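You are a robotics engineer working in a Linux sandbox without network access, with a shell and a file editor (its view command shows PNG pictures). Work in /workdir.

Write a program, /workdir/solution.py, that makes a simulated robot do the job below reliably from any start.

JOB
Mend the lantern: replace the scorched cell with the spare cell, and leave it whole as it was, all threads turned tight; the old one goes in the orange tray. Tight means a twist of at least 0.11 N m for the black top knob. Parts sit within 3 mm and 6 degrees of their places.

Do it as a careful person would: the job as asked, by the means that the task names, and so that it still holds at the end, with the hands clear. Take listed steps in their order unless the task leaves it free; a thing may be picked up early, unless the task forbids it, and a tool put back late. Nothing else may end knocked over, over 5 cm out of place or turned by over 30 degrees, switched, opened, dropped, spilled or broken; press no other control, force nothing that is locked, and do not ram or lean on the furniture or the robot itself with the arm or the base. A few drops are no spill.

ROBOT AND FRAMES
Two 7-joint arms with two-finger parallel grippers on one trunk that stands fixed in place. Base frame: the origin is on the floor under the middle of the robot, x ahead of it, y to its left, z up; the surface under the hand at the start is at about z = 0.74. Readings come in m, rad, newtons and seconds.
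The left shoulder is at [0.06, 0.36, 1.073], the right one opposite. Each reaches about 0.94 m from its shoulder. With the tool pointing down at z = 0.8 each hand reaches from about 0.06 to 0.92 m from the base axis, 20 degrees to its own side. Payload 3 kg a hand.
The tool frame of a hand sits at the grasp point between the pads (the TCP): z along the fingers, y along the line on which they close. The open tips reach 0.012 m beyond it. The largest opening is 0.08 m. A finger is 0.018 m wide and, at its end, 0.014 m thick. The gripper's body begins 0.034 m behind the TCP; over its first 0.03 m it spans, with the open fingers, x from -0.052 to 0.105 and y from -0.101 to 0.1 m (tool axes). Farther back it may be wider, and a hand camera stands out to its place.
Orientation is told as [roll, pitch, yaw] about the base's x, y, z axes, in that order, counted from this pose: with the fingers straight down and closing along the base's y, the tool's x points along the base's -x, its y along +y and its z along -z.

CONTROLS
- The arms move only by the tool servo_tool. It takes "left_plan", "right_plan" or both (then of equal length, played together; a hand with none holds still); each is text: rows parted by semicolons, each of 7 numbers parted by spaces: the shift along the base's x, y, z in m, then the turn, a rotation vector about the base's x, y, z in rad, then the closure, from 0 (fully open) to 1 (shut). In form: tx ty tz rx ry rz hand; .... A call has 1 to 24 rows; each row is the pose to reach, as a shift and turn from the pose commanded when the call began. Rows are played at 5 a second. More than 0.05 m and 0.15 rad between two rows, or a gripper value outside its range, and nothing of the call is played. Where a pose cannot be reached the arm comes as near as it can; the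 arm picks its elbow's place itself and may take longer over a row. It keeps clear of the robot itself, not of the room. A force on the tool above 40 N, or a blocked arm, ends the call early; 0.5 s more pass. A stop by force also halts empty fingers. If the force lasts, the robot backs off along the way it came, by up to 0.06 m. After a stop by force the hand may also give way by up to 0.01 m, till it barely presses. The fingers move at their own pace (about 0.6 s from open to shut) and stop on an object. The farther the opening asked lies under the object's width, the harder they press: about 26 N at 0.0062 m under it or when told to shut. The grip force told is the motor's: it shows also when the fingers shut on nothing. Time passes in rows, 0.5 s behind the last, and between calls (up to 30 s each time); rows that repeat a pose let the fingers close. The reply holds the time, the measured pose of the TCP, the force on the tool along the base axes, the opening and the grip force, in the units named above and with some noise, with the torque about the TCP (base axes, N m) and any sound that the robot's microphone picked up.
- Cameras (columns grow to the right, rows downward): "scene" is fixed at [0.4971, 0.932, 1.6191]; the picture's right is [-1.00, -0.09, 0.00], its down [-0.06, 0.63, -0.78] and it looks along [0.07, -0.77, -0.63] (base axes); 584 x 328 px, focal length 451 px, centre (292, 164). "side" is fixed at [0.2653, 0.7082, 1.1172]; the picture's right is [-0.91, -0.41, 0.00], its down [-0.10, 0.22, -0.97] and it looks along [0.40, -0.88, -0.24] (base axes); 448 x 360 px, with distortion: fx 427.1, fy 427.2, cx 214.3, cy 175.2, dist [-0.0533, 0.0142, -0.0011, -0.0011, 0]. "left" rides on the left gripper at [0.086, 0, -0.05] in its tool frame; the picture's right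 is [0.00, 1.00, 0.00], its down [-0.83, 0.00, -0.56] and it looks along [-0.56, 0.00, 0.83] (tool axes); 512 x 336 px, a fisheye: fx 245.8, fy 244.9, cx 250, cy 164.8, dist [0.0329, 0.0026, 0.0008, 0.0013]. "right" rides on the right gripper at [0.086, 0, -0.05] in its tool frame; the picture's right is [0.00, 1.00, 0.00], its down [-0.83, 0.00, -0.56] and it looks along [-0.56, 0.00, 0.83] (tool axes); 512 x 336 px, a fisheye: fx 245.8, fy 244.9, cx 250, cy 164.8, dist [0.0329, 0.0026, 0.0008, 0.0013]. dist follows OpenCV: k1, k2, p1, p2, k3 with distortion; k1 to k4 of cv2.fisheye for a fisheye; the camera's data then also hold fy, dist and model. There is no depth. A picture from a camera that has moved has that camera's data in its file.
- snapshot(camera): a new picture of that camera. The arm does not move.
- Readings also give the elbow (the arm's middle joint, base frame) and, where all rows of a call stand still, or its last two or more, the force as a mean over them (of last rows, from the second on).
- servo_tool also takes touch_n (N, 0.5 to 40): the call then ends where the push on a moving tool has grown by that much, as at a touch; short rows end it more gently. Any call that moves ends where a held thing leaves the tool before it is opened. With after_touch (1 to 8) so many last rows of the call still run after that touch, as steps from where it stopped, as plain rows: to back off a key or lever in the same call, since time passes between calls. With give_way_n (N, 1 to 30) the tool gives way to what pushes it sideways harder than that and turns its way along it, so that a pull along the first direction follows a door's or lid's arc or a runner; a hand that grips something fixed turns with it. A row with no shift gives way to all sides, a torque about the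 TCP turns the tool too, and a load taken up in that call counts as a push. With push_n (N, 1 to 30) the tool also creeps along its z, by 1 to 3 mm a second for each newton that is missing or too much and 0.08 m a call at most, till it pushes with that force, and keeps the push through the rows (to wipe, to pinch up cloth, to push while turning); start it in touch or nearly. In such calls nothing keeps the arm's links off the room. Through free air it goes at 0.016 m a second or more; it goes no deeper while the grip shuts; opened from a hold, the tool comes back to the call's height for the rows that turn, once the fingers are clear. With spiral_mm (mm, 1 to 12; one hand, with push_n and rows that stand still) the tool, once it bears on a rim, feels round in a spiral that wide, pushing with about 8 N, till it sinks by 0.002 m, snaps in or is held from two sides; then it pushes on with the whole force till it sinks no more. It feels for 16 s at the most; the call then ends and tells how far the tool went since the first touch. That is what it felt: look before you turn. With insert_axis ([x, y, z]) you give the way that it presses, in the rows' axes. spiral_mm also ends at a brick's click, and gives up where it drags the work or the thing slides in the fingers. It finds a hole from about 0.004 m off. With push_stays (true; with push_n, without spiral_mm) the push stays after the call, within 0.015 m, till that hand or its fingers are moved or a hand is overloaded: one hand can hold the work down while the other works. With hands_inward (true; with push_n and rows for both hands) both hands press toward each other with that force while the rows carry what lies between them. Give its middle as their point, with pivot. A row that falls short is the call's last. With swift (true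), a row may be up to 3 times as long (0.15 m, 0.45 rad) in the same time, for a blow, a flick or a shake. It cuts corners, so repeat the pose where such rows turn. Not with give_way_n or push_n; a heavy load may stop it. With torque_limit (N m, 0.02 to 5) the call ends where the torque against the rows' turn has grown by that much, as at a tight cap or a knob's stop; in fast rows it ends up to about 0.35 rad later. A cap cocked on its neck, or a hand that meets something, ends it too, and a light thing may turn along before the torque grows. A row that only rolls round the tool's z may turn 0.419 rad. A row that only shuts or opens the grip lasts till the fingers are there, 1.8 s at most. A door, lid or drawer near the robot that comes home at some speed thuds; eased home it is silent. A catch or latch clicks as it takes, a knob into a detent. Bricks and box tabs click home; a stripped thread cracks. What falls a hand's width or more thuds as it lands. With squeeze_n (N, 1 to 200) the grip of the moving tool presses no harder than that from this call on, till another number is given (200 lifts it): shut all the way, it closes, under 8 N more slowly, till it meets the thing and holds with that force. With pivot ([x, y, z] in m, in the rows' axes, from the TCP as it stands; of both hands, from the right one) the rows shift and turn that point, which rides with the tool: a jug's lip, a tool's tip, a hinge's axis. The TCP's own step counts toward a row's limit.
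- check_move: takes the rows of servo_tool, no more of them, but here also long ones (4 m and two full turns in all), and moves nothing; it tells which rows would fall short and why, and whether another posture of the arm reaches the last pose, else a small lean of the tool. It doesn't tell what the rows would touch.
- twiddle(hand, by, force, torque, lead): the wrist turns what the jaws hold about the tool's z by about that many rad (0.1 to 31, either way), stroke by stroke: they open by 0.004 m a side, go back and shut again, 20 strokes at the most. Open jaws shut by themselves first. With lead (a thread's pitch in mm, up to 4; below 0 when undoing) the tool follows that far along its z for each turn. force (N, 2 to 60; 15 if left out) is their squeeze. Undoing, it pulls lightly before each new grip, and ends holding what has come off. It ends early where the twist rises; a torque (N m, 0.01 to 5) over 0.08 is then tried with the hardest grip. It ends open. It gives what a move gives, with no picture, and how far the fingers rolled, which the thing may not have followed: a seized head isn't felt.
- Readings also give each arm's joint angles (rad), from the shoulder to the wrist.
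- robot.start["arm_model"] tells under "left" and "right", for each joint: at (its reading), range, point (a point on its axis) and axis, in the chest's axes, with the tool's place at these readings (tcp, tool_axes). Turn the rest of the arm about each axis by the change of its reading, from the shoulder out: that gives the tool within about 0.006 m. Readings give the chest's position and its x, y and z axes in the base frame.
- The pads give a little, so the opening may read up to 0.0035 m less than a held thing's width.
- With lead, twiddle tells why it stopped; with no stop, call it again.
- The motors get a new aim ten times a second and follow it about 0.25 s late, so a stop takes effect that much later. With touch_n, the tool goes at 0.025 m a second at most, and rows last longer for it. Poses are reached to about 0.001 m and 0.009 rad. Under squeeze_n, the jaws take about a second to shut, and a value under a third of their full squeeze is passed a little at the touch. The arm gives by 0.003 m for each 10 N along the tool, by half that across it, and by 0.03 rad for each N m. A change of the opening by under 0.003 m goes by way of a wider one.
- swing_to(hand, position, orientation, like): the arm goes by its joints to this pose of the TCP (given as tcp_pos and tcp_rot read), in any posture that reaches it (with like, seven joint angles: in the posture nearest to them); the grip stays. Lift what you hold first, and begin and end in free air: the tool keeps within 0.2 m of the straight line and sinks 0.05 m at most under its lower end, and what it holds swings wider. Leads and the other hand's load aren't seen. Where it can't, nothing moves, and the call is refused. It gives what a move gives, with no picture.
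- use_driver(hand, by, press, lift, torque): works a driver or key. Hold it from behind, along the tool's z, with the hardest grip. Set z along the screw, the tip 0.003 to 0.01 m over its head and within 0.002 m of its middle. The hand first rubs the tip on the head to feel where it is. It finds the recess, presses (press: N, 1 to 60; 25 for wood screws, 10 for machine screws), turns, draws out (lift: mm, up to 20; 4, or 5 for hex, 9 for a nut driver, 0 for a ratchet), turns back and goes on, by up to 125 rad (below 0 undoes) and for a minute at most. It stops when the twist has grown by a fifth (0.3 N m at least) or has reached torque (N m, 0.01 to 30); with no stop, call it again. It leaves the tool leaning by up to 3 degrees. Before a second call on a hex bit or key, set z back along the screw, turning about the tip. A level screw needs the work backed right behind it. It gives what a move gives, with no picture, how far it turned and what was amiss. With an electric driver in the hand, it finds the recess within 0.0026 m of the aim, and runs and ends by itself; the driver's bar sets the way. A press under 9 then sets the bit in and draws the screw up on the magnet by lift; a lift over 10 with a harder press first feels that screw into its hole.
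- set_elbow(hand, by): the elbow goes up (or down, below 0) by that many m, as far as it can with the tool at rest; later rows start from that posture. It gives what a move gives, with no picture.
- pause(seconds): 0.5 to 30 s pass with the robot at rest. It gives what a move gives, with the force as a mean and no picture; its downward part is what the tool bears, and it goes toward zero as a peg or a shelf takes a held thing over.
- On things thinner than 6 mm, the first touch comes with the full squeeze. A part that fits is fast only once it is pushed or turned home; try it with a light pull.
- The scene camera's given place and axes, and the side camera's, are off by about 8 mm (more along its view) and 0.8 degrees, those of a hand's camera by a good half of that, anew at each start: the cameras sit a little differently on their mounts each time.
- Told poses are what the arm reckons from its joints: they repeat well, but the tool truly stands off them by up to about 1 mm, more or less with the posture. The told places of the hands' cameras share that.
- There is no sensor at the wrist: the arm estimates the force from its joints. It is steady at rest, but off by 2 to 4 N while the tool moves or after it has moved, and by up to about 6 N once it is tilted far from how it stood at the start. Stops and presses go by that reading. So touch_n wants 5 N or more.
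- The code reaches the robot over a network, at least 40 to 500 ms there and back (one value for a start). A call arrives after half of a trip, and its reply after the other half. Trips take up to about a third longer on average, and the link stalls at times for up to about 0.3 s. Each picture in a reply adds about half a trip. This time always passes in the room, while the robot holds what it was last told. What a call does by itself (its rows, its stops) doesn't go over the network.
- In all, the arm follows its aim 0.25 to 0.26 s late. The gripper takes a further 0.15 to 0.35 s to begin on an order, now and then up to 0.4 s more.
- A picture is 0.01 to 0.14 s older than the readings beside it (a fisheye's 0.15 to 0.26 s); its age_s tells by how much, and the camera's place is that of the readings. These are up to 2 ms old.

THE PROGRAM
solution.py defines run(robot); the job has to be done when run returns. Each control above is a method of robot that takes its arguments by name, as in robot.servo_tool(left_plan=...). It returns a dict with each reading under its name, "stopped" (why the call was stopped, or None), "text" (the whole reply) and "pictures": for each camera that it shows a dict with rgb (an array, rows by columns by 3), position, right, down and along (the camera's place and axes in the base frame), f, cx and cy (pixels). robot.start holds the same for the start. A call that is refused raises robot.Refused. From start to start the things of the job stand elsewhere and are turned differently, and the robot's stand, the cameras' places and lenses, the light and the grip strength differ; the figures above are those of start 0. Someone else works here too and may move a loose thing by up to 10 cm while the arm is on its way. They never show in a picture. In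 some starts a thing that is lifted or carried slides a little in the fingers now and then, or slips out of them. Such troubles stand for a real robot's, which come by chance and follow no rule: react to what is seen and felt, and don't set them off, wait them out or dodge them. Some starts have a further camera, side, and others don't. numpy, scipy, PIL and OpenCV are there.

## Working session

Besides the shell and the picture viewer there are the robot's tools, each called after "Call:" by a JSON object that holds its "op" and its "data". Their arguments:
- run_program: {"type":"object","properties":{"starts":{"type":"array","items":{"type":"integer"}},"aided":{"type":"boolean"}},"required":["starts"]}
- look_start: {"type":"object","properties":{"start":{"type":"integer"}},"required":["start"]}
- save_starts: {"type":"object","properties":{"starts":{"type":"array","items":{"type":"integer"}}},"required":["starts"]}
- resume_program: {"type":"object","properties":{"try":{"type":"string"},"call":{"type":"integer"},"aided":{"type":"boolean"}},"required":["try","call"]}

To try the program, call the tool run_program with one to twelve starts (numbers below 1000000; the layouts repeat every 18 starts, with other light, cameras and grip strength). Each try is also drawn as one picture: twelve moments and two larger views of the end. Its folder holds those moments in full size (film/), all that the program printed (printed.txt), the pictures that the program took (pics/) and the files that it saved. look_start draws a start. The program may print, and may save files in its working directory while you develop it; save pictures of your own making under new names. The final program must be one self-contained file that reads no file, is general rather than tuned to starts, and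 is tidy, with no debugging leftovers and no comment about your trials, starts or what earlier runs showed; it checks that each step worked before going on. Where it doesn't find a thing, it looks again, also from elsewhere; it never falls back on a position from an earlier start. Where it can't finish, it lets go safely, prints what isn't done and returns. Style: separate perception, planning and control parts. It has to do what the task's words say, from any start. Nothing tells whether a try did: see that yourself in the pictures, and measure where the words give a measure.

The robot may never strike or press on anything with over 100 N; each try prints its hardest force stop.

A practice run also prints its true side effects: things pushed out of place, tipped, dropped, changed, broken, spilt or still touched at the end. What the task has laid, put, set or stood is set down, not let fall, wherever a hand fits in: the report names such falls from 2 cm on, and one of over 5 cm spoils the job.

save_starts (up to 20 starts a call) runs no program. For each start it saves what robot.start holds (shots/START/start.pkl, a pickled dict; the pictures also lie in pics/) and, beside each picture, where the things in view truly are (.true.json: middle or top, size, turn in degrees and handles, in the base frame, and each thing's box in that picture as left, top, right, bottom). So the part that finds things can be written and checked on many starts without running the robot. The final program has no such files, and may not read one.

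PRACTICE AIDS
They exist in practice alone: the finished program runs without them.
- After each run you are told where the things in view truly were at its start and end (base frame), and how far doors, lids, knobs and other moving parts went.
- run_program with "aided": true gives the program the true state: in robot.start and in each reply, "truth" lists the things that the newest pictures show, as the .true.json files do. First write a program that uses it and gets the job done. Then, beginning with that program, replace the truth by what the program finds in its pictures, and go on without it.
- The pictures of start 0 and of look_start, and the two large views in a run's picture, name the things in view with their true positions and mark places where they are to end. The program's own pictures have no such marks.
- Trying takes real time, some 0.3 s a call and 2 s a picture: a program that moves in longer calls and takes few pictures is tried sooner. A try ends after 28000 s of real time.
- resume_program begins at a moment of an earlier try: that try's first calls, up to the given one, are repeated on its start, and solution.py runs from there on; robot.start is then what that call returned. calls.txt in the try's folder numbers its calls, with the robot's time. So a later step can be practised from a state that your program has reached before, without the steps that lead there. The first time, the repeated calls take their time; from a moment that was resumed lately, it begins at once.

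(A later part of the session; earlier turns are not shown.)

```bash
cd /workdir && cat src/a_geometry.py src/b_models.py
```

```text
"""Mend the lantern: swap its scorched cell for the spare one, and put the old one in the tray.

The file has five parts: geometry, the models of the things, perception, planning and control.
Lengths are in metres, angles in radians, and poses are 4 x 4 matrices in the robot's base frame.
"""
import itertools
import math
from contextlib import suppress
from functools import cached_property, partial
from typing import NamedTuple

import cv2
import numpy as np
from scipy import ndimage
from scipy.spatial.transform import Rotation

# ======================================================================================
# Geometry
# ======================================================================================

TABLE = 0.74
UP = np.array([0.0, 0.0, 1.0])
FINGERS_DOWN = np.diag([-1.0, 1.0, -1.0])


def wrap(angle):
    return (angle + math.pi) % math.tau - math.pi


def heading(angle):
    return np.array([math.cos(angle), math.sin(angle), 0.0])


def bearing(vector):
    return math.atan2(vector[1], vector[0])


def unit(vectors):
    return vectors / np.maximum(np.linalg.norm(vectors, axis=-1, keepdims=True), 1e-12)


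def frame(position=(0, 0, 0), axes=None):
    pose = np.eye(4)
    pose[:3, 3] = position
    if axes is not None:
        pose[:3, :3] = axes
    return pose


def turned(yaw, pitch=0.0):
    return Rotation.from_euler('yz', [pitch, yaw]).as_matrix()


def nudge(twist):
    """The small motion given by three shifts and a rotation vector."""
    return frame(twist[:3], Rotation.from_rotvec(twist[3:6]).as_matrix())


def carry(pose, points):
    return np.asarray(points) @ pose[:3, :3].T + pose[:3, 3]


def inverse(pose):
    return frame(-pose[:3, :3].T @ pose[:3, 3], pose[:3, :3].T)


def solve(residuals, spread, softness, guess):
    """Improves a guess by robust Gauss-Newton steps; each unknown is expected to be 0 within its spread."""
    spread, guess = np.array(spread, float), guess.copy()
    free = np.flatnonzero(spread)
    prior = spread[free] ** -2
    for _ in range(4):
        error = residuals(guess)
        slopes = np.column_stack([(residuals(guess + 1e-5 * np.eye(len(guess))[i]) - error) / 1e-5 for i in free])
        weight = 0.1 / (softness ** 2 + error ** 2)  # neighbouring residuals repeat each other's errors
        guess[free] -= np.linalg.solve(slopes.T * weight @ slopes + np.diag(prior),
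                                       slopes.T @ (weight * error) + prior * guess[free])
    return guess


def slab(origin, rays, low, high):
    """Distances at which rays enter and leave the space between two parallel planes."""
    rays = np.where(np.abs(rays) < 1e-9, 1e-9, rays)
    first, second = (low - origin) / rays, (high - origin) / rays
    return np.minimum(first, second), np.maximum(first, second)


def line(start, end, spacing):
    """Points along a line, and its direction at each."""
    count = max(1, round(np.linalg.norm(end - start) / spacing))
    points = start + np.outer((np.arange(count) + 0.5) / count, end - start)
    return points, np.tile(unit(end - start), (count, 1))


class Stance(NamedTuple):
    """A pose of a hand whose fingers close level; a positive lean brings its camera side lower."""
    position: np.ndarray
    yaw: float
    lean: float = 0.0

    @property
    def pose(self):
        return frame(self.position, turned(self.yaw, -self.lean) @ FINGERS_DOWN)

    def shifted(self, shift):
        return self._replace(position=self.position + shift)

    def at_height(self, height):
        return self.shifted((height - self.position[2]) * UP)

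    def steps_to(self, goal, stride):
        """Evenly spaced stances that lead to the goal."""
        count = max(1, math.ceil(np.linalg.norm(goal.position - self.position) / stride),
                    math.ceil(math.hypot(goal.yaw - self.yaw, goal.lean - self.lean) / 0.12))
        return [Stance(*(a + (b - a) * (step + 1) / count for a, b in zip(self, goal))) for step in range(count)]


class Cylinder:
    """A solid of one colour whose axis runs along z."""

    def __init__(self, colour, radius, low, high, centre=(0, 0, 0)):
        self.colour, self.radius, self.low, self.high = colour, radius, low, high
        self.centre = np.array(centre, float)

    def hit(self, origin, rays):
        origin = origin - self.centre
        flat = np.maximum(rays[:, 0] ** 2 + rays[:, 1] ** 2, 1e-12)
        middle = -(rays[:, :2] @ origin[:2]) / flat
        square = middle ** 2 - (origin[:2] @ origin[:2] - self.radius ** 2) / flat
        half = np.sqrt(np.maximum(square, 0))
        near, far = slab(origin[2], rays[:, 2], self.low, self.high)
        near, far = np.maximum(near, middle - half), np.minimum(far, middle + half)
        return np.where((square > 0) & (near < far) & (near > 0), near, np.inf)

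    def distance(self, points):
        points = points - self.centre
        beside = np.hypot(points[..., 0], points[..., 1]) - self.radius
        beyond = np.maximum(self.low - points[..., 2], points[..., 2] - self.high)
        return np.hypot(np.maximum(beside, 0), np.maximum(beyond, 0))

    def rim(self, height, spacing):
        angles = np.linspace(0, math.tau, max(8, round(math.tau * self.radius / spacing)), endpoint=False)
        outward = np.column_stack([np.cos(angles), np.sin(angles), 0 * angles])
        return self.centre + self.radius * outward + height * UP, np.cross(UP, outward)

    def outline(self, eye, spacing):
        """The curves that may show as edges from the eye."""
        curves = [self.rim(self.low, spacing), self.rim(self.high, spacing)]
        distance = np.linalg.norm((eye - self.centre)[:2])
        if distance > self.radius:
            for side in (-1, 1):
                angle = bearing(eye - self.centre) + side * math.acos(self.radius / distance)
                foot = self.centre + self.radius * heading(angle)
                curves.append(line(foot + self.low * UP, foot + self.high * UP, spacing))
        return curves

    def skin(self, spacing):
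        heights = np.linspace(self.low, self.high, 2 + int((self.high - self.low) / spacing))
        return np.vstack([self.rim(height, spacing)[0] for height in heights] + [self.centre + self.high * UP])


class Box:
    """A solid of one colour between two corners."""

    def __init__(self, colour, corner, opposite):
        self.colour = colour
        self.low, self.high = np.minimum(corner, opposite), np.maximum(corner, opposite)

    def hit(self, origin, rays):
        near, far = slab(origin, rays, self.low, self.high)
        near, far = near.max(axis=1), far.min(axis=1)
        return np.where((near < far) & (near > 0), near, np.inf)

    def distance(self, points):
        return np.linalg.norm(points - np.clip(points, self.low, self.high), axis=-1)

    def outline(self, eye, spacing):
        corners = np.array(list(itertools.product(*zip(self.low, self.high))))
        return [line(a, b, spacing) for a, b in itertools.combinations(corners, 2) if np.count_nonzero(a - b) == 1]

    def skin(self, spacing):
        return np.vstack([points for points, _ in self.outline(None, spacing)])


# ======================================================================================
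# Models of the things
# ======================================================================================

GREEN, WHITE, GREY, DARK, PURPLE, RED, BROWN, ORANGE, BARE, OTHER, HIDDEN = range(11)

FLOOR = 0.014  # height of the foot's inner floor, on which cells and hood stand
SLEEVE_TOP = 0.042
ROD_TOP = 0.131
SLOTS = [0.017 * heading(math.radians(angle)) + FLOOR * UP for angle in (30, 150, 270)]
THREAD_LEAD = 0.001 / math.tau  # the knob's rise for each radian
THREAD_ANGLE = 6.15 * math.tau  # from tight to off
TIGHT = 0.11  # N m
NOTCH = 0.15  # the knob's last turns are made in steps of this size
TRAY_SIZE = np.array([0.128, 0.098, 0.027])
TRAY_FLOOR = 0.004
CELL_LEAN = math.radians(35)  # a hand that takes a cell leans away from the rod
CAMERA = np.array([0.086, 0, -0.05])  # in the tool frame
GAZE = np.array([-0.56, 0, 0.83])


def good_cell_solids():
    return [Cylinder(PURPLE, 0.009, 0, 0.0539), Cylinder(RED, 0.009, 0.0539, 0.0644),
            Cylinder(WHITE, 0.0066, 0.0644, 0.065)]


def scorched_cell_solids():
    return [Cylinder(BROWN, 0.009, 0, 0.0538), Cylinder(DARK, 0.009, 0.0538, 0.0643)]


def unknown_cell_solids():
    return [Cylinder(HIDDEN, 0.009, 0, 0.065)]


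def foot_solids():
    """The lantern's foot with its rod and the sleeves of its cells; the boxes are its handle."""
    sleeves = [Cylinder(DARK, 0.012, 0, SLEEVE_TOP - FLOOR, slot) for slot in SLOTS]
    return [Cylinder(GREEN, 0.0399, 0.0012, 0.0136), Cylinder(GREEN, 0.0367, 0.0136, 0.0217),
            Box(GREEN, (-0.0911, -0.0103, 0.0005), (-0.036, 0.0103, 0.0241)),
            Box(RED, (-0.0621, -0.0049, 0.0241), (-0.0463, 0.0049, 0.0246)),
            Cylinder(WHITE, 0.0028, FLOOR, ROD_TOP)] + sleeves


def hood_solids():
    return [Cylinder(GREEN, 0.0319, 0, 0.0725), Cylinder(GREEN, 0.028, 0.0725, 0.0757),
            Cylinder(WHITE, 0.0259, 0.0757, 0.1064), Cylinder(GREEN, 0.0263, 0.1064, 0.1097)]


def deck_solids():
    return [Cylinder(GREEN, 0.027, 0, 0.0043), Cylinder(WHITE, 0.0109, 0.0043, 0.0343)]


def knob_solids():
    return [Cylinder(DARK, 0.0086, 0, 0.010), Cylinder(DARK, 0.015, 0.010, 0.0197)]


def tray_solids():
    x, y, height = TRAY_SIZE * (0.5, 0.5, 1)
    walls = [Box(ORANGE, (side * inner[0], side * inner[1], 0), (side * x, side * y, height))
             for side in (-1, 1) for inner in ((x - 0.003, -y), (-x, y - 0.003))]
    return walls + [Box(ORANGE, (-x, -y, 0), (x, y, TRAY_FLOOR))]


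def gripper_solids(width):
    """The fingers and the body of a gripper, in the tool frame."""
    solids = [Box(HIDDEN, (-0.032, -0.105, -0.1), (0.032, 0.105, -0.035))]
    for side in (-1, 1):
        for inner, outer, back, front in ((0, 0.0145, -0.010, 0.011), (0.006, 0.021, -0.021, -0.006),
                                          (0.011, 0.028, -0.036, -0.018)):
            solids.append(Box(HIDDEN, (-0.01, side * (width / 2 + inner), back),
                              (0.01, side * (width / 2 + outer), front)))
    return solids


def wrist_solids():
    """The camera with its bracket, and what lies behind the gripper, in the tool frame."""
    return [Box(HIDDEN, (-0.052, -0.06, -0.11), (0.07, 0.06, -0.044)),
            Box(HIDDEN, (0.032, -0.03, -0.09), (0.07, 0.03, -0.034)),
            Box(HIDDEN, (0.07, -0.03, -0.09), (0.105, 0.03, -0.055)), Cylinder(HIDDEN, 0.058, -0.26, -0.1)]


class Thing:
    """A rigid thing with its origin in the middle of its underside; it may ride on another one."""

    def __init__(self, name, solids, rests=((0, 0),)):
        self.name, self.solids = name, solids
        self.rests = rests  # the (yaw, tilt) pairs in which it is looked for on the table
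        self.parent = self.local = None

    def put(self, pose, parent=None):
        self.attach(parent, pose if parent is None else inverse(parent.pose) @ pose)

    def attach(self, parent, local):
        self.parent, self.local = parent, local

    def forget(self):
        self.attach(None, None)

    def rides_on(self, other):
        return self is other or (self.parent is not None and self.parent.rides_on(other))

    def distance(self, points):
        points = carry(inverse(self.pose), points)
        return np.min([solid.distance(points) for solid in self.solids], axis=0)

    @cached_property
    def skin(self):
        """Points all over it, in its own frame."""
        return np.vstack([solid.skin(0.01) for solid in self.solids])

    @cached_property
    def height(self):
        return self.skin[:, 2].max()

    @property
    def known(self):
        return self.local is not None and (self.parent is None or self.parent.known)

    @property
    def pose(self):
        return self.local if self.parent is None else self.parent.pose @ self.local

    @property
    def position(self):
        return self.pose[:3, 3]

    @property
    def axis(self):
        return self.pose[:3, 2]

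    @property
    def yaw(self):
        return bearing(self.pose[:3, 0])

    @property
    def middle(self):
        return self.position + self.axis * self.height / 2

    @property
    def upright(self):
        return self.axis[2] > 0.9

    @property
    def upside_down(self):
        return self.axis[2] < -0.9


class Foot(Thing):
    """The lantern's foot, on which its other pieces ride."""
    HANDLE = np.array(list(itertools.product((-0.087, -0.078, -0.069), (-0.009, 0, 0.009), (0.004, 0.023))))

    def __init__(self):
        super().__init__('lantern', foot_solids(), [(yaw, 0) for yaw in np.arange(8) * math.tau / 8])


class Part(Thing):
    """A round piece of the lantern."""

    def __init__(self, name, solids, seat, entry, grip_height, lean=0.0, fallen_tilt=math.pi / 2):
        lying = [(yaw, fallen_tilt) for yaw in np.arange(12) * math.tau / 12]
        super().__init__(name, solids, [(0, 0), (0, math.pi)] + lying)
        self.seat = seat  # its place in the frame of the foot
        self.entry = entry  # the height over its seat at which it meets the lantern
        self.grip_height, self.lean = grip_height, lean  # how a hand takes it when it stands
        self.fallen_tilt = fallen_tilt
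        self.righting_tilt = math.atan(solids[0].radius / self.height)  # let go with less tilt, it stands

    @property
    def grip_point(self):
        return self.position + self.grip_height * self.axis

    def width_at(self, point):
        """How wide it is between fingers that close at a point."""
        level = (point - self.position) @ self.axis
        return 2 * max(solid.radius for solid in self.solids if solid.low - 0.01 < level < solid.high + 0.01)
```

```bash
cd /workdir && cat src/c_perception.py
```

```text
# ======================================================================================
# Perception
# ======================================================================================

TABLE_RGB = np.array([120.0, 112.0, 92.0])
# Shades of each colour: mean and spread of (red against green, blue against both, brightness), in logarithms.
PALETTE = [
    (GREEN, (-0.45, -0.11, 3.75), (0.11, 0.055, 0.38)),
    (GREEN, (-0.75, -0.13, 3.95), (0.12, 0.05, 0.3)),
    (WHITE, (0.0, -0.05, 4.85), (0.027, 0.05, 0.3)),
    (WHITE, (0.09, -0.8, 4.4), (0.04, 0.3, 0.3)),
    (GREY, (0.0, -0.03, 4.2), (0.03, 0.05, 0.2)),
    (DARK, (-0.02, 0.0, 3.45), (0.06, 0.08, 0.35)),
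    (DARK, (0.11, -0.23, 3.45), (0.04, 0.08, 0.2)),
    (PURPLE, (0.29, 0.38, 4.05), (0.06, 0.11, 0.3)),
    (RED, (0.98, -0.58, 3.95), (0.16, 0.11, 0.33)),
    (BROWN, (0.25, -0.11, 3.75), (0.05, 0.045, 0.25)),
    (ORANGE, (0.68, -0.86, 4.1), (0.1, 0.15, 0.38)),
    (BARE, (0.064, -0.22, 4.65), (0.016, 0.022, 0.27)),
    (OTHER, (0.235, -0.53, 4.1), (0.035, 0.07, 0.3)),
]
SURE = 0.5  # the likeness from which a thing counts as seen
WORK_AREA = np.array([[0.3, -0.8], [1.05, 0.6]])


def colour_features(rgb):
    logs = np.log(rgb + 6)
    return np.stack([logs[..., 0] - logs[..., 1], logs[..., 2] - logs[..., :2].mean(axis=-1), logs.mean(axis=-1)], -1)


def sample(image, pixels):
    """Values of an image at a 2-D array of pixel places."""
    pixels = pixels.astype(np.float32)
    return cv2.remap(image, pixels[..., 0], pixels[..., 1], cv2.INTER_LINEAR, borderMode=cv2.BORDER_REPLICATE)


class View:
    """A picture of a hand's fisheye camera, with the pose that the hand had."""

    def __init__(self, picture, hand, mount):
        self.hand = hand
        self.told = frame(picture['position'], np.column_stack([picture[key] for key in ('right', 'down', 'along')]))
        self.focal = np.array([picture['f'], picture['fy']])
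        self.centre = np.array([picture['cx'], picture['cy']]) - 0.5
        self.distortion = np.array(picture['dist'])
        self.remount(mount)
        self.rgb = self.balanced(picture['rgb'].astype(np.float32))
        self.size = np.array(self.rgb.shape[1::-1])
        self.colours = self.classified(cv2.GaussianBlur(self.rgb, (0, 0), 0.7))

    def remount(self, mount):
        """Takes the camera's offset from its told pose: three shifts and three turns."""
        self.pose = self.told @ nudge(mount)

    @staticmethod
    def balanced(rgb):
        """The picture with its colour cast and exposure taken from the table top."""
        pixels = rgb[::4, ::4].reshape(-1, 3)
        features = colour_features(pixels)
        table = colour_features(TABLE_RGB)
        for window in (0.12, 0.06):
            chosen = (np.abs(features - table) < (window, window, 0.6)).all(axis=1)
            if chosen.mean() < 0.03:
                return rgb
            table = np.median(features[chosen], axis=0)
        gain = TABLE_RGB / np.median(pixels[chosen], axis=0)
        return (rgb * gain / math.sqrt(gain.mean())).astype(np.float32)

    @staticmethod
    def classified(rgb):
        """For each colour of the palette, how likely each pixel is to have it."""
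        features = colour_features(rgb)
        likelihood = np.zeros((HIDDEN, *rgb.shape[:2]), np.float32)
        likelihood[OTHER] = 0.5
        for colour, mean, spread in PALETTE:
            distance = (((features - np.float32(mean)) / np.float32(spread)) ** 2).sum(axis=-1)
            likelihood[colour] += (1 + distance / 6) ** -4.5 / np.prod(spread)
        likelihood /= likelihood.sum(axis=0)
        likelihood[[WHITE, DARK]] += likelihood[GREY]  # white in the shade, or black with a sheen
        return likelihood

    def bend(self, angle):
        return angle * (1 + sum(k * angle ** (2 * i + 2) for i, k in enumerate(self.distortion)))

    def project(self, points):
        seen = carry(inverse(self.pose), points)
        angle = np.arctan2(np.linalg.norm(seen[..., :2], axis=-1, keepdims=True), seen[..., 2:])
        return self.centre + self.focal * self.bend(angle) * unit(seen[..., :2])

    def rays(self, pixels):
        bent = (pixels - self.centre) / self.focal
        angles = np.linspace(0, 1.8, 200)
        angle = np.interp(np.linalg.norm(bent, axis=-1, keepdims=True), self.bend(angles), angles)
        return np.concatenate([np.sin(angle) * unit(bent), np.cos(angle)], axis=-1) @ self.pose[:3, :3].T

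    def ground(self, pixels, height):
        """Where the rays of these pixels come down to a height."""
        rays, eye = self.rays(pixels), self.pose[:3, 3]
        return eye + rays * (height - eye[2]) / np.minimum(rays[..., 2:], -0.05)

    def contains(self, pixels, margin=4):
        """Which pixel places lie in the picture and clear of its black corners."""
        return (((pixels >= margin) & (pixels < self.size - margin)).all(axis=-1)
                & (np.linalg.norm(pixels - self.size / 2, axis=-1) < 0.53 * self.size[0]))

    def cast(self, things, pixels):
        """The solid and the colour that each pixel shows by the models; OTHER where there is none."""
        rays = self.rays(pixels)
        nearest = np.full(len(pixels), np.inf)
        solids, colours = np.full(len(pixels), None), np.full(len(pixels), OTHER)
        for thing in [thing for thing in things if thing.known] + [self.hand]:
            back = inverse(thing.pose)
            eye, turned_rays = carry(back, self.pose[:3, 3]), rays @ back[:3, :3].T
            for solid in thing.solids:
                distance = solid.hit(eye, turned_rays)
                nearer = distance < nearest
                nearest[nearer], solids[nearer], colours[nearer] = distance[nearer], solid, solid.colour
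        colours[~self.contains(pixels)] = HIDDEN
        return solids, colours


class Edges:
    """The edges of a thing and of what rides on it: where the models put them, and where a view has them."""

    def __init__(self, view, things, thing, window):
        self.view = view
        points, tangents, owners = self.outline(things, thing)
        pixels = view.project(points)
        along = unit(view.project(points + 1e-4 * tangents) - pixels)
        normals = along[:, ::-1] * (1, -1)
        offsets = np.array([-2.0, -0.3, 0.3, 2.0])
        solids, colours = (values.reshape(4, -1) for values in
                           view.cast(things, (pixels + offsets[:, None, None] * normals).reshape(-1, 2)))
        before, after = solids[1] == owners, solids[2] == owners
        visible = ((before != after) & (colours[0] == colours[1]) & (colours[1] != colours[2])
                   & (colours[2] == colours[3]) & (colours != HIDDEN).all(axis=0))
        normals[after] *= -1
        inner, outer = np.where(after, colours[2], colours[1]), np.where(after, colours[1], colours[2])
        self.expected = int(visible.sum())
        self.points, self.pixels, self.normals = np.zeros((0, 3)), np.zeros((0, 2)), np.zeros((0, 2))
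        self.owners = owners[:0]
        if self.expected:
            pixels, normals = pixels[visible], normals[visible]
            shift, found = self.search(pixels, normals, inner[visible], outer[visible], window)
            self.points = carry(inverse(thing.pose), points[visible][found])
            self.pixels, self.normals = (pixels + shift[:, None] * normals)[found], normals[found]
            self.owners = owners[visible][found]

    def outline(self, things, thing):
        eye = self.view.pose[:3, 3]
        spacing = np.linalg.norm(thing.position + 0.03 * thing.axis - eye) / 120
        points, tangents, owners = [], [], []
        for member in (other for other in things if other.rides_on(thing)):
            pose = member.pose
            for solid in member.solids:
                for curve, direction in solid.outline(carry(inverse(pose), eye), spacing):
                    points.append(carry(pose, curve))
                    tangents.append(direction @ pose[:3, :3].T)
                    owners += [solid] * len(curve)
        return np.vstack(points), np.vstack(tangents), np.array(owners)

    def search(self, pixels, normals, inner, outer, window):
        """How far along each normal the inner colour gives way to the outer one, and whether it does."""
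        steps = np.arange(-window - 4, window + 4.1, 0.5)
        places = pixels[:, None] + steps[:, None] * normals[:, None]
        signal = np.zeros(places.shape[:2])
        for colour in set(inner) | set(outer) - {OTHER}:
            signal += sample(self.view.colours[colour], places) * ((inner == colour) * 1.0 - (outer == colour))[:, None]
        signal[outer == OTHER] *= 2
        drop = ndimage.correlate1d(signal, np.r_[[0.2] * 5, 0, [-0.2] * 5], axis=1)[:, 8:-8]
        best = np.argmax(drop - 0.25 * np.abs(steps[8:-8]) / window, axis=1)
        rows = np.arange(len(best))
        profile = sample(self.view.rgb, places) ** 2.2 / 100 ** 1.2
        contrast = profile[rows, best + 3] - profile[rows, best + 13]
        slope = np.maximum(-np.gradient(np.einsum('nsc,nc->ns', profile, unit(contrast)), axis=1), 0) ** 2
        shift = steps[best + 8]
        for _ in range(3):
            weight = slope * np.exp(-((steps - shift[:, None]) / 1.6) ** 2) + 1e-9
            shift = (weight * steps).sum(axis=1) / weight.sum(axis=1)
        return shift, (drop[rows, best] > 0.6) & (np.linalg.norm(contrast, axis=1) > 3)

    def errors(self, pose):
        """Pixels from each edge that was found to the models' edge, with the thing at that pose."""
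        return ((self.view.project(carry(pose, self.points)) - self.pixels) * self.normals).sum(axis=1)


def fit(view, things, thing, spread, axes=None, windows=(10, 5, 3, 2)):
    """Moves a thing until its edges lie on those in the view, and returns them.

    The spread tells how far it may be off: three shifts and three turns, along the given axes.
    """
    anchor = frame(thing.position, axes)
    rest, twist = inverse(anchor) @ thing.pose, np.zeros(6)
    for window in windows:
        edges = Edges(view, things, thing, window)
        if len(edges.points) < 8:
            break
        twist = solve(lambda guess: edges.errors(anchor @ nudge(guess) @ rest), spread, 0.3 + window / 12, twist)
        thing.put(anchor @ nudge(twist) @ rest, thing.parent)
    return edges


def turn_to_handle(view, things, foot):
    """Turns the lantern to where the view shows its handle, or to where the handle may be hidden."""
    turns = np.linspace(-math.pi, math.pi, 181)
    poses = [foot.pose @ frame(axes=turned(turn)) for turn in turns]
    pixels = view.project(np.array([carry(pose, Foot.HANDLE) for pose in poses]))
    solids, colours = view.cast(things, pixels.reshape(-1, 2))
    handle = [solid for solid in foot.solids if isinstance(solid, Box)]
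    shown = (colours == OTHER) | ((colours != HIDDEN) & [solid in handle for solid in solids])
    evidence = (sample(view.colours[GREEN], pixels) - 0.5) * shown.reshape(pixels.shape[:2])
    foot.put(poses[np.argmax(evidence.mean(axis=1) - 0.05 * np.sqrt(np.abs(turns)))])


def fit_resting(view, things, thing, spread=None):
    if isinstance(thing, Foot):
        turn_to_handle(view, things, thing)
    return fit(view, things, thing, spread or table_spread(thing))


def calibrate(views, things, thing):
    """The true mount of a camera, from its views of one thing on the table; the thing is placed too."""
    position, spread, matches = thing.position, table_spread(thing), []
    for view in views:
        view.remount(np.zeros(6))
        thing.put(frame(position, turned(thing.yaw)))
        slide(view, things, thing, 24)
        matches.append(fit_resting(view, things, thing, (0.01, 0.01, 0.01, 0.02, 0.02, 0.1)))
    start = frame(position, turned(thing.yaw))

    def place(guess):
        for each in views:
            each.remount(guess[:6])
        thing.put(frame(guess[6:9]) @ start @ nudge(np.r_[0, 0, 0, guess[9:]]))

    def errors(guess):
        place(guess)
        return np.concatenate([edges.errors(thing.pose) for edges in matches])

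    unknowns = np.zeros(12)
    for _ in range(3):
        unknowns = solve(errors, (0.005,) * 3 + (0.006,) * 3 + spread, 0.6, unknowns)
        place(unknowns)
        matches = [Edges(view, things, thing, 3) for view in views]
    return unknowns[:6]


def template(view, things, thing):
    """Pixels on a thing and in a band round it, with the colours that they should have."""
    members = [other for other in things if other.rides_on(thing)]
    corners = view.project(np.vstack([carry(member.pose, member.skin) for member in members]))
    low, high = np.maximum(corners.min(axis=0), -40), np.minimum(corners.max(axis=0), view.size + 40)
    step = max(1.0, math.sqrt(np.prod(np.maximum(high - low, 1)) / 900))
    grid = np.stack(np.meshgrid(*(np.arange(a - 4 * step, max(a, b) + 4 * step, step) for a, b in zip(low, high))), -1)
    solids, colours = view.cast(things, grid.reshape(-1, 2))
    own = {solid for member in members for solid in member.solids}
    inside = np.array([solid in own for solid in solids]).reshape(grid.shape[:2])
    colours = colours.reshape(inside.shape)
    band = ndimage.binary_dilation(inside, iterations=3) & (colours == OTHER)
    inside &= colours != HIDDEN
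    return grid[inside], colours[inside], grid[band]


def agreement(view, inside, colours, band, shifts):
    """For each shift of a template, the share of right colours on it less that of those colours round it."""
    def mean(image, pixels):
        return sample(image, shifts[:, None] + pixels).mean(axis=1) if len(pixels) else 0

    present = np.unique(colours)
    shares = np.array([(colours == colour).mean() for colour in present]) ** 0.5
    score = sum(share * mean(view.colours[colour], inside[colours == colour]) for colour, share in zip(present, shares))
    telling = present[present != WHITE]  # blurred borders look white
    return score / shares.sum() - 0.5 * mean(view.colours[telling].sum(axis=0), band)


def slide(view, things, thing, reach):
    """Slides a thing over the table to where its colours match best, by up to so many pixels."""
    inside, colours, band = template(view, things, thing)
    if len(inside) < 12:
        return 0.0
    steps = np.linspace(-reach, reach, 17)
    shifts = np.stack(np.meshgrid(steps, steps), -1).reshape(-1, 2)
    scores = agreement(view, inside, colours, band, shifts)
    middle = thing.middle
    moved = view.ground(view.project(middle) + shifts[np.argmax(scores)], middle[2]) - middle
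    thing.put(frame(moved) @ thing.pose, thing.parent)
    return scores.max()


def likeness(view, things, thing):
    """From 0 to 1: how well colours and edges of the view bear the thing out, where it is thought to be."""
    inside, colours, band = template(view, things, thing)
    edges = Edges(view, things, thing, 2)
    if len(inside) < 12 or edges.expected < 15:
        return 0.0
    sharp = np.count_nonzero(np.abs(edges.errors(thing.pose)) < 1.3) / edges.expected
    return math.sqrt(max(0.0, agreement(view, inside, colours, band, np.zeros((1, 2)))[0]) * sharp)


def table_spread(thing):
    """How a thing can move on the table; a round one that stands has no heading."""
    has_heading = not (isinstance(thing, Part) and (thing.upright or thing.upside_down))
    return 0.01, 0.01, 0.0004, 0, 0, 0.1 * has_heading


def resting(thing, pose):
    """The pose, raised or lowered till the thing lies on the table."""
    lowest = 0 if pose[2, 2] > 0.99 else (thing.skin @ pose[2, :3]).min()
    return frame(UP * (TABLE - lowest - pose[2, 3])) @ pose


def come_to_rest(part):
    """The pose on the table that a part takes when it is let go."""
    stands = part.axis[2] > math.cos(part.righting_tilt)
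    axes = turned(part.yaw) if stands else turned(bearing(part.axis), part.fallen_tilt)
    return resting(part, frame(part.position if stands else part.middle - axes[:, 2] * part.height / 2, axes))


def follow(view, things, thing):
    """Measures a thing on the table near its last place; if it is not there, nothing changes."""
    before = thing.pose
    for reach in (0, 24):
        thing.put(resting(thing, before))
        if reach:
            slide(view, things, thing, reach)
        fit_resting(view, things, thing)
        if likeness(view, things, thing) > SURE:
            return True
    thing.put(before)
    return False


def visibility(view, things, thing):
    """The share of a thing that is neither hidden nor out of the picture."""
    members = [other for other in things if other.rides_on(thing)]
    pixels = view.project(np.vstack([carry(member.pose, member.skin[::7]) for member in members]))
    own = {solid for member in members for solid in member.solids}
    solids, colours = view.cast(things, pixels)
    return np.mean([solid in own or colour == OTHER for solid, colour in zip(solids, colours)] & view.contains(pixels))


def blobs(view, things, thing, allowed):
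    """Pixel places of the largest patches of a thing's colours that other things do not explain."""
    others = [other for other in things if not other.rides_on(thing)]
    grid = np.stack(np.meshgrid(*(np.arange(0.0, size, 2) for size in view.size)), -1)
    colours = list({solid.colour for solid in thing.solids} - {WHITE})
    explained = view.cast(others, grid.reshape(-1, 2))[1].reshape(grid.shape[:2])
    chosen = ((sample(view.colours[colours].sum(axis=0), grid) > 0.5) & allowed(view.ground(grid, TABLE + 0.02))
              & ~ndimage.binary_dilation(np.isin(explained, colours + [HIDDEN])))
    patches, count = ndimage.label(ndimage.binary_opening(chosen, np.ones((2, 2))))
    ground = (sample(view.colours[BARE], grid) > 0.5) | (explained == ORANGE)
    ranked = []
    for patch in (patches == index + 1 for index in range(count)):
        around = ndimage.binary_dilation(patch, iterations=4) & ~patch
        if patch.sum() >= 6 and ground[around].mean() > 0.15:
            ranked.append((-patch.sum(), *grid[patch].mean(axis=0)))
    return [np.array(pixel) for _, *pixel in sorted(ranked)[:5]]


def find(view, things, thing, allowed):
    """Searches a view for a thing that rests on the table; if it is not there, nothing changes.

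    The last argument tells for an array of points whether the thing may be there.
    """
    before = thing.parent, thing.local
    thing.put(frame())
    best = SURE, None
    for pixel in blobs(view, things, thing, allowed):
        guesses = []
        for rest in thing.rests:
            axes = turned(*rest)
            middle = view.ground(pixel, TABLE + 0.015)
            thing.put(resting(thing, frame(middle - axes[:, 2] * thing.height / 2, axes)))
            slide(view, things, thing, 10 / np.linalg.norm(middle - view.pose[:3, 3]))
            odds = 1 if thing.upright else 0.85
            guesses.append((odds * slide(view, things, thing, 6), odds, thing.pose))
        for rough, odds, pose in sorted(guesses, key=lambda guess: -guess[0])[:3]:
            if rough > 0.25:
                thing.put(pose)
                fit_resting(view, things, thing)
                if allowed(thing.middle):
                    best = max(best, (odds * likeness(view, things, thing), thing.pose), key=lambda found: found[0])
    thing.attach(*(before if best[1] is None else (None, best[1])))
    return best[1] is not None


def fit_held(view, things, part):
    """Measures how a part sits between the fingers; if it cannot be made out, nothing changes."""
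    before, across = part.pose, view.hand.pose[:3, 1]
    axes = np.column_stack([np.cross(across, part.axis), across, part.axis])
    spread = 0.0015, 0.0005, 0.005, 0.002, 0.25 * part.height, 0
    for sag in (0, 0.005, 0.01, 0.015):
        part.put(frame(-sag * UP) @ before, part.parent)
        fit(view, things, part, spread, Rotation.from_matrix(axes).as_matrix(), windows=(12, 6, 3, 2))
        if likeness(view, things, part) > SURE:
            return True
    part.put(before, part.parent)
    return False


class TwistGauge:
    """Judges how tight the knob is, from the twist and from how far the lantern turned along at each notch.

    The twist reading is noisy and has an offset, which the first, freely running notches reveal. A lantern
    that is pressed on the table turns along only at about twice the twist that is asked for.
    """

    def __init__(self):
        self.twists, self.drags = [], []

    def add(self, twist, drag):
        self.twists.append(twist)
        self.drags.append(drag)

    def twist(self, notches=5):
        return np.mean(self.twists[-notches:]) - np.mean(self.twists[:6])

    @property
    def tight(self):
        turns_along = sum(drag > NOTCH / 3 for drag in self.drags[-5:]) >= 3
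        keeps_turning = sum(self.drags[-7:]) > 5 * NOTCH
        fingers_slip = self.twist(9) > 1.9 * TIGHT
        return (turns_along and self.twist() > TIGHT) or keeps_turning or fingers_slip


def largest_patch(mask, least_width):
    patches = ndimage.label(ndimage.binary_opening(mask, np.ones((least_width, least_width))))[0]
    return patches == 1 + np.argmax(np.bincount(patches.ravel(), minlength=2)[1:])


class TableMap:
    """Where the table is bare, and how high the things may be that stand on the rest of it."""
    STEP = 0.01
    CLUTTER_HEIGHT = 0.03
    LEAFLET_SLOPE = 1.7

    def __init__(self, views, things):
        xs, ys = (np.arange(low, high, self.STEP) for low, high in WORK_AREA.T)
        places = np.stack(np.meshgrid(xs, ys, [TABLE], indexing='ij'), -1)[:, :, 0]
        seen, bare, white = np.zeros((3, len(xs), len(ys)), bool)
        for view in views:
            pixels = view.project(places)
            shown = view.cast(things, pixels.reshape(-1, 2))[1].reshape(seen.shape) == OTHER
            seen |= shown
            bare |= shown & (sample(view.colours[BARE], pixels) > 0.5)
            white |= shown & (sample(view.colours[WHITE], pixels) > 0.5)
        for thing in things:
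            if thing.known:
                bare |= thing.distance(places) < 0.015
        corners = cv2.convexHull(np.argwhere(largest_patch(bare, 4))[:, ::-1].astype(np.int32))
        self.table = ndimage.binary_erosion(cv2.fillConvexPoly(np.zeros(seen.shape, np.uint8), corners, 1), iterations=3)
        paper = largest_patch(ndimage.binary_closing(white, np.ones((3, 3))) & ~bare & self.table, 3)
        leaflet = np.maximum.accumulate(paper, axis=0) & ~bare
        clutter = ndimage.binary_opening(seen & ~bare & self.table, np.ones((2, 2)))
        heights = np.maximum(self.CLUTTER_HEIGHT * clutter, self.LEAFLET_SLOPE * self.STEP * leaflet.cumsum(axis=0) * leaflet)
        self.points = (places + np.minimum(heights, 0.3)[..., None] * UP)[heights > 0]
        self.table &= ~leaflet
        self.room = self.STEP * ndimage.distance_transform_edt(np.pad(self.table & seen & (heights == 0), 1))[1:-1, 1:-1]

    def read(self, layer, points):
        cells = np.round((points[..., :2] - WORK_AREA[0]) / self.STEP).astype(int)
        inside = ((cells >= 0) & (cells < layer.shape)).all(axis=-1)
        cells = cells * inside[..., None]
        return layer[cells[..., 0], cells[..., 1]] * inside

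    def covers(self, points):
        return self.read(self.table, points)

    def room_at(self, points):
        """The distance to the table's edge, or to the nearest thing that has no model."""
        return self.read(self.room, points)


class Scene:
    """What is known of the things on the table."""

    def __init__(self):
        self.foot = Foot()
        self.tray = Thing('tray', tray_solids(), [(yaw, 0) for yaw in np.arange(8) * math.pi / 8])
        self.knob = Part('knob', knob_solids(), 0.124 * UP, ROD_TOP - 0.124, 0.017)
        self.hood = Part('hood', hood_solids(), FLOOR * UP, ROD_TOP - FLOOR, 0.095)
        self.deck = Part('lamp deck', deck_solids(), 0.079 * UP, ROD_TOP - 0.079, 0.024, fallen_tilt=2.06)
        self.old = Part('scorched cell', scorched_cell_solids(), None, SLEEVE_TOP - FLOOR, 0.051, CELL_LEAN)
        self.spare = Part('spare cell', good_cell_solids(), None, SLEEVE_TOP - FLOOR, 0.051, CELL_LEAN)
        self.parts = [self.knob, self.hood, self.deck, self.old, self.spare]
        self.cells = self.cells_in(SLOTS, unknown_cell_solids)
        self.map = None
        for part in (self.knob, self.hood, self.deck):
            self.seat(part)

    @property
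    def things(self):
        return [self.foot, self.tray] + self.parts + self.cells

    @property
    def loose(self):
        """The things whose place on the table is known."""
        return [thing for thing in self.things if thing.known and thing.parent is None]

    @property
    def strewn(self):
        return [thing for thing in self.loose if thing in self.parts]

    def cells_in(self, slots, solids):
        cells = [Thing('cell', solids()) for _ in slots]
        for cell, slot in zip(cells, slots):
            cell.attach(self.foot, frame(slot))
        return cells

    def seat(self, part, rise=0.0):
        part.attach(self.foot, frame(part.seat + rise * UP))

    def seated(self, part):
        return part.parent is self.foot

    def in_tray(self, part):
        return (np.abs(carry(inverse(self.tray.pose), part.middle)[:2]) < TRAY_SIZE[:2] / 2).all()

    def possible(self, points):
        """At which of these points a thing may be found."""
        if self.map:
            return self.map.covers(points)
        return ((points[..., :2] > WORK_AREA[0]) & (points[..., :2] < WORK_AREA[1])).all(axis=-1)

    def refresh(self, view):
        """Measures the loose things that the view shows well, also where they have been moved."""
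        for thing in self.loose:
            was = thing.middle
            if np.linalg.norm(was - view.pose[:3, 3]) < 0.4 and visibility(view, self.things, thing) > 0.6:
                if not follow(view, self.things, thing):
                    find(view, self.things, thing,
                         lambda points: self.possible(points) & (np.linalg.norm(points - was, axis=-1) < 0.15))

    def confirm(self, view, thing):
        """Measures a thing, and tells whether it is about where it was thought to be."""
        if thing.parent is None:
            return thing.known and follow(view, self.things, thing)
        return follow(view, self.things, thing.parent) and likeness(view, self.things, thing) > SURE

    def spot(self, view, thing):
        """Looks for a thing where it was, in its seat, and all over the table."""
        if self.confirm(view, thing):
            return True
        if thing in self.parts and thing.seat is not None and self.foot.known:
            before = thing.parent, thing.local
            for rise in (0, THREAD_LEAD * THREAD_ANGLE)[:1 + (thing is self.knob)]:
                self.seat(thing, rise)
                if self.confirm(view, thing):
                    return True
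            thing.attach(*before)
        return find(view, self.things, thing, self.possible)

    def hangs(self, view, lift):
        """Tells whether the view shows the lantern lifted by that much, rather than on the table."""
        standing, scores = self.foot.pose, []
        for height in (lift, 0):
            self.foot.put(frame(height * UP) @ standing)
            fit(view, self.things, self.foot, (0.001, 0.001, 0, 0, 0, 0.1), windows=(4, 2))
            scores.append(likeness(view, self.things, self.foot))
        self.foot.put(standing)
        return scores[0] > scores[1]

    def identify(self, view):
        """Tells whether the view shows two good cells and a scorched one, and notes which is which."""
        cells = self.cells_in(SLOTS, good_cell_solids)
        things = [self.foot] + cells
        scores = []
        for cell in cells:
            inside, colours, _ = template(view, things, cell)
            if len(inside) < 12:
                return False
            scores.append(agreement(view, inside, colours, inside[:0], np.zeros((1, 2)))[0])
        worst, second, _ = np.argsort(scores)
        if scores[worst] > 0.2 or scores[second] < 0.4:
            return False
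        self.old.seat = self.spare.seat = SLOTS[worst]
        self.seat(self.old)
        self.cells = cells[:worst] + cells[worst + 1:]
        return True
```

```bash
cd /workdir && cat src/d_planning.py
```

```text
# ======================================================================================
# Planning
# ======================================================================================

SHOULDERS = {'right': np.array([0.06, -0.36, 1.073]), 'left': np.array([0.06, 0.36, 1.073])}
HOMES = {'right': Stance(np.array([0.42, -0.44, 1.1]), 0.0), 'left': Stance(np.array([0.42, 0.44, 1.1]), 0.0)}
UPPER_ARM, FOREARM, FOREARM_KINK = 0.327, 0.393, 0.21
REACH = 0.712  # of the wrist joint, from the shoulder
ROLL_RANGE = 2.7  # either way from the middle of the last joint's range
LEANS = math.radians(-50), math.radians(40)  # beyond these the gripper's body meets the table
CRUISE = TABLE + 0.165  # above all the things
CARRY = TABLE + 0.04  # a part is carried this low, where nothing is in its way
MARGIN = 0.015
GAP = 0.008  # under a held part, before it is lowered by feel
STROKE = 3.9
TIGHTENING_STROKE = 1.35


def other_side(side):
    return 'left' if side == 'right' else 'right'


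def azimuth(side, point):
    return bearing(point - SHOULDERS[side])


def middle_yaw(side, point):
    """The yaw at which a hand over the point has its last joint in the middle of its range."""
    return azimuth(side, point) + (math.pi / 4 if side == 'right' else -math.pi / 4)


def unwound(side, stance):
    middle = middle_yaw(side, stance.position)
    return stance._replace(yaw=middle + wrap(stance.yaw - middle))


def wrist(side, stance):
    along = stance.pose[:3, 2]
    behind = stance.position - 0.207 * along
    inward = SHOULDERS[side] - behind
    return behind + 0.088 * unit(inward - along * (inward @ along))


def slack(side, stance):
    """How much farther the arm could reach."""
    return REACH - np.linalg.norm(wrist(side, stance) - SHOULDERS[side])


def strain(side, stance):
    """How far the fingers point above the line of the forearm; the wrist bends only a little that way."""
    span = wrist(side, stance) - SHOULDERS[side]
    length = np.linalg.norm(span)
    spread = math.acos((length ** 2 + FOREARM ** 2 - UPPER_ARM ** 2) / (2 * length * FOREARM))
    slope = math.asin(span[2] / length) - spread - FOREARM_KINK
    return stance.pose[:3, 2] @ (math.cos(slope) * UP - math.sin(slope) * heading(bearing(span)))


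def within_reach(side, stance):
    while slack(side, stance) < 0.01:
        stance = stance.shifted(-0.005 * heading(azimuth(side, stance.position)))
    return stance


def looking_at(side, point, turn, lean, distance):
    """A stance whose camera faces the point; the turn counts from the arm's own direction."""
    stance = Stance(point, azimuth(side, point) + turn, lean)
    return unwound(side, within_reach(side, stance.shifted(-stance.pose[:3, :3] @ (CAMERA + distance * GAZE))))


def upright_lean(part):
    """The lean at which the hand that holds a part has it upright."""
    return math.atan2(-part.local[0, 2], -part.local[2, 2])


def nearest(stances, stance):
    return min(stances, key=lambda other: np.linalg.norm(other.pose - stance.pose))


class Hull:
    """The room that a hand takes up, with its forearm and with what it holds."""

    def __init__(self, side, width, load=None):
        self.side = side
        self.pieces = [(np.eye(4), gripper_solids(width) + wrist_solids())]
        if load:
            self.pieces.append((load.local, load.solids))
        self.skin = np.vstack([carry(local, solid.skin(0.01 if isinstance(solid, Cylinder) else 1))
                               for local, solids in self.pieces for solid in solids])

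    def gaps(self, stance, points):
        """The distance of each point from it."""
        joint = wrist(self.side, stance)
        forearm = SHOULDERS[self.side] - joint
        share = np.clip((points - joint) @ forearm / (forearm @ forearm), 0, 1)
        gaps = [np.linalg.norm(points - joint - share[..., None] * forearm, axis=-1) - 0.07]
        for local, solids in self.pieces:
            inside = carry(inverse(stance.pose @ local), points)
            gaps += [solid.distance(inside) for solid in solids]
        return np.min(gaps, axis=0)

    def clearance(self, stance, points):
        close = np.linalg.norm(points - stance.position, axis=1) < 0.35
        return self.gaps(stance, points[close]).min(initial=1.0)

    def lowered_to(self, stance, floor):
        """The stance at the height where the hull's lowest point is on a floor."""
        return stance.shifted((floor - carry(stance.pose, self.skin)[:, 2].min()) * UP)


class Planner:
    """Chooses stances and routes from what is known of the scene; its lists have the best stance first."""

    def __init__(self, scene):
        self.scene = scene

    def obstacles(self, ignored=()):
        roots = [thing for thing in self.scene.loose if thing not in ignored]
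        points = [carry(thing.pose, thing.skin) for thing in self.scene.things if any(map(thing.rides_on, roots))]
        return np.vstack(points + [self.scene.map.points if self.scene.map else np.zeros((0, 3))])

    def ranked(self, hull, options, ignored=()):
        """Of (stance, drawback) pairs, the stances that are in reach and touch nothing."""
        points, scored = self.obstacles(ignored), []
        for stance, drawback in options:
            stance = unwound(hull.side, stance)
            if slack(hull.side, stance) > 0 and abs(stance.yaw - middle_yaw(hull.side, stance.position)) < ROLL_RANGE:
                clearance = hull.clearance(stance, points)
                drawback += 0.06 * max(0, strain(hull.side, stance) - 0.4)
                if clearance > 0.002:
                    scored.append((drawback - min(clearance, 0.03), stance))
        return [stance for _, stance in sorted(scored, key=lambda option: option[0])]

    def route(self, hull, start, goal, floor):
        """Stances from over the start to over the goal that keep above a floor and clear of all things."""
        points = self.obstacles()
        if floor < CRUISE:
            start = start.at_height(goal.position[2])
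        path = [start] + [within_reach(hull.side, step) for step in start.steps_to(goal, 0.03)[:-1]] + [goal]
        heights = []
        for stance in path:
            height = max(stance.position[2], hull.lowered_to(stance, floor).position[2])
            while hull.clearance(stance.at_height(height), points) < MARGIN and height < 1.1:
                height += 0.005
            heights.append(height)
        return [stance.at_height(height) for stance, height in zip(path, ndimage.maximum_filter1d(heights, 3))]

    # ---- where to look from

    @staticmethod
    def surveys(side):
        outward = np.sign(SHOULDERS[side][1])
        return [Stance(np.array([0.56, outward * y, 1.1]), 0.0, -0.25) for y in (0.35, 0.0)]

    def lookouts(self, side, point):
        """Stances that show the table round a point from several sides, and then all of it."""
        point = np.array([*point[:2], TABLE + 0.03])
        return [looking_at(side, point, turn, lean, 0.27)
                for turn, lean in ((0, -0.15), (1.3, 0), (-1.3, 0), (math.pi, -0.3))] + self.surveys(side)

    def calibration_views(self, side):
        top = self.scene.foot.position + ROD_TOP * UP
        slanted = [looking_at(side, top - 0.06 * UP, turn, lean, 0.2)
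                   for turn, lean in ((-1.4, 0), (-0.2, -0.35), (0.9, 0.2), (1.8, -0.1))]
        return slanted + [within_reach(side, Stance(top, middle_yaw(side, top) + turn)) for turn in (2, 0, -2)]

    # ---- which arm

    def lantern_side(self):
        highest = Stance(self.scene.foot.position + (ROD_TOP + MARGIN + self.scene.hood.grip_height) * UP, 0)
        return 'right' if slack('right', highest) > 0 else 'left'

    def tray_side(self):
        return 'right' if slack('right', self.tray_stance('right')) > 0.005 else 'left'

    def tray_stance(self, side):
        """About how a hand stands when it lays a cell in the tray."""
        outward = azimuth(side, self.scene.tray.position)
        return Stance(self.scene.tray.position + 0.03 * UP - 0.018 * heading(outward), outward + math.pi, -CELL_LEAN)

    # ---- taking

    def opening(self, part):
        cramped = part.lean and self.scene.seated(part) or not part.upright
        return min(0.08, part.width_at(part.grip_point if part.upright else part.middle) + (0.014 if cramped else 0.024))

    @staticmethod
    def standing_grasp(part, base, yaw):
        return Stance(base + part.grip_height * UP - (0.003 if part.lean else 0) * heading(yaw), yaw, part.lean)

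    def slot_yaw(self, slot):
        """A hand comes at a cell's slot from outside, facing the rod."""
        return self.scene.foot.yaw + bearing(slot) + math.pi

    def grasps(self, side, part, ignored=()):
        hull = Hull(side, self.opening(part))
        turns = np.radians(np.arange(-180, 180, 15))
        natural = azimuth(side, part.position)
        if part.lean and self.scene.seated(part):
            options = [(self.standing_grasp(part, part.position, self.slot_yaw(part.seat)), 0)]
        elif part.upright:  # without its own lean it has to be set down and taken again
            options = [(self.standing_grasp(part, part.position, natural + turn)._replace(lean=lean),
                        0.005 * abs(turn) + 0.028 * (lean != part.lean)) for turn in turns for lean in (0, CELL_LEAN)]
        elif part.upside_down:
            options = [(Stance(part.position - 0.004 * UP, natural + turn, CELL_LEAN), 0.005 * abs(turn)) for turn in turns]
        else:  # the more the hand leans over its top end, the nearer to upright it can turn it
            options = [(Stance(part.grip_point - back * part.axis, bearing(part.axis) + flip, lean),
                        0.02 * lean * math.cos(flip) + back)
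                       for back in np.arange(0, part.grip_height - 0.01, 0.04) for flip in (0, math.pi)
                       for lean in np.radians((-50, -25, 0, 20, 35)) if back == 0 or lean * math.cos(flip) >= 0]
        own = carry(part.pose, part.skin)
        options = [(stance.at_height(max(stance.position[2], hull.lowered_to(stance, TABLE + 0.002).position[2])), drawback)
                   for stance, drawback in options]
        return self.ranked(hull, [option for option in options if hull.clearance(option[0], own) > 0.001],
                           (part.parent or part, *ignored))

    def taker(self, part, side, ignored=()):
        """The arm that can take a part, that one if possible; None if neither can."""
        return next((each for each in (side, other_side(side)) if self.grasps(each, part, ignored)), None)

    def blocker(self, part):
        """The nearest part that can be taken away, if other parts keep the hands from this one; else None."""
        others = [other for other in self.scene.strewn if other is not part and self.taker(other, 'right')]
        if not self.taker(part, 'right', self.scene.strewn):
            return None
        return min(others, key=lambda other: other.distance(part.middle), default=None)

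    # ---- setting down

    @staticmethod
    def setting(hull, part, spot, yaw, lean):
        """The stance that brings a held part down on a surface, with its middle over a spot."""
        stance = Stance(spot, yaw, lean)
        middle = carry(stance.pose @ part.local, part.height / 2 * UP)
        return hull.lowered_to(stance.shifted(spot - middle), spot[2])

    def reserved(self):
        """The hulls and stances for which later steps need room."""
        scene, foot = self.scene, self.scene.foot
        side = self.lantern_side()
        needs = [(side, Stance(foot.position + 0.1 * UP, azimuth(side, foot.position)))]
        for part in scene.strewn:
            needs += [(side, grasp) for grasp in (self.grasps(side, part) or self.grasps(side, part, scene.strewn))[:1]]
        if scene.old.parent is not scene.tray:
            needs.append((self.tray_side(), self.tray_stance(self.tray_side())))
        if not scene.seated(scene.spare):
            for slot in SLOTS if scene.spare.seat is None else [scene.spare.seat]:
                grasp = self.standing_grasp(scene.spare, carry(foot.pose, slot), self.slot_yaw(slot))
                needs += [(each, grasp) for each in {side, self.tray_side()} if slack(each, grasp) > 0]
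        return [(Hull(each, 0.07), stance) for each, stance in needs]

    def parkings(self, side, part, taker):
        """Stances that set a held part down out of the way, where the taker can reach it."""
        lean = np.clip(upright_lean(part), *LEANS)
        stands = abs(upright_lean(part) - lean) < part.righting_tilt
        turn = math.pi * (lean < -0.3)
        if not stands:  # it is laid with its top toward the taker, who can then stand it up
            way = np.sign(upright_lean(part))
            lean, turn = np.clip(upright_lean(part) - way * part.fallen_tilt, *LEANS), math.pi * (way > 0)
        if abs(lean - part.lean) > 0.3 or not stands:  # the wrist leans more easily sideways
            turn += np.sign(SHOULDERS[taker][1])
        radius = max(np.abs(part.skin[:, 0]).max(), 0 if stands else part.height / 2)
        spots = np.stack(np.meshgrid(np.arange(0.48, 0.8, 0.02), np.arange(-0.56, 0.3, 0.02), [TABLE]), -1).reshape(-1, 3)
        spots = spots[self.scene.map.room_at(spots) > radius + 0.03]
        column = Cylinder(HIDDEN, radius, 0, part.height).skin(0.025)
        gaps = np.min([hull.gaps(stance, spots[:, None] + column).min(axis=1) for hull, stance in self.reserved()], axis=0)
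        hull, takers_hull = Hull(side, 2 * radius + 0.024, part), Hull(taker, 2 * radius + 0.024)
        points, options = self.obstacles(), []
        for spot, gap in zip(spots, gaps):
            outward = azimuth(taker, spot)
            grasp = self.standing_grasp(part, spot, outward)
            if 0.05 < slack(taker, grasp) < 0.33:
                gap = min(gap, takers_hull.clearance(grasp, points))
                detour = abs(np.linalg.norm(spot - self.scene.foot.position) - 0.17)
                options.append((self.setting(hull, part, spot, outward + turn, lean), 0.05 * detour + max(0, 0.03 - gap)))
        return self.ranked(hull, options)

    def layings(self, side, cell):
        """Stances that lay a held cell in the tray."""
        tray, hull, options = self.scene.tray, Hull(side, 0.03, cell), []
        outward = azimuth(side, tray.position)
        for lean, turn, inward in itertools.product(np.radians(np.arange(-40, 36, 5)),
                                                    np.radians(np.arange(0, 360, 20)), (0, 0.012)):
            steepness = abs(abs(upright_lean(cell) - lean) - math.pi / 2)
            if steepness < 0.55:
                spot = tray.position + TRAY_FLOOR * UP - inward * heading(outward)
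                options.append((self.setting(hull, cell, spot, outward + turn, lean), 0.02 * steepness + 0.2 * inward))
        return self.ranked(hull, options)

    def seatings(self, side, part):
        """Stances that hold a part in its seat, if possible turned the way it was."""
        foot, lean = self.scene.foot, upright_lean(part)
        if part.lean:
            yaws = [self.slot_yaw(part.seat)]
        elif part is self.scene.knob:
            yaws = [middle_yaw(side, foot.position) + 0.5]
        else:
            own_yaw = bearing((Stance(foot.position, 0, lean).pose @ part.local)[:3, 0])
            yaws = [foot.yaw - own_yaw, azimuth(side, foot.position)]
        options = []
        for rank, yaw in enumerate(yaws):
            stance = Stance(carry(foot.pose, part.seat), yaw, lean)
            options.append((stance.shifted(-stance.pose[:3, :3] @ part.local[:3, 3]), 0.02 * rank))
        return self.ranked(Hull(side, 0.03), options, [foot])

    @staticmethod
    def way_out(part, stance):
        """Stances by which a part leaves its seat; a cell is drawn away from the rod once it is out of its sleeve."""
        free = stance.shifted((part.entry + GAP) * UP)
        return [free, free.shifted(-0.04 * heading(stance.yaw))] if part.lean else [free]

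    def entrances(self, side, part):
        return [self.way_out(part, seating)[-1] for seating in self.seatings(side, part)]

    # ---- turning the knob

    def stroke_start(self, side, way):
        return middle_yaw(side, self.scene.foot.position) - way * STROKE / 2

    def tightening_start(self, side):
        """A yaw from which the camera has the lantern's handle in view for a whole stroke."""
        foot = self.scene.foot
        starts = middle_yaw(side, foot.position) + np.array([-1.0, 0.7, 2.4])
        return min(starts, key=lambda start: abs(wrap(start - TIGHTENING_STROKE / 2 - foot.yaw)))
```

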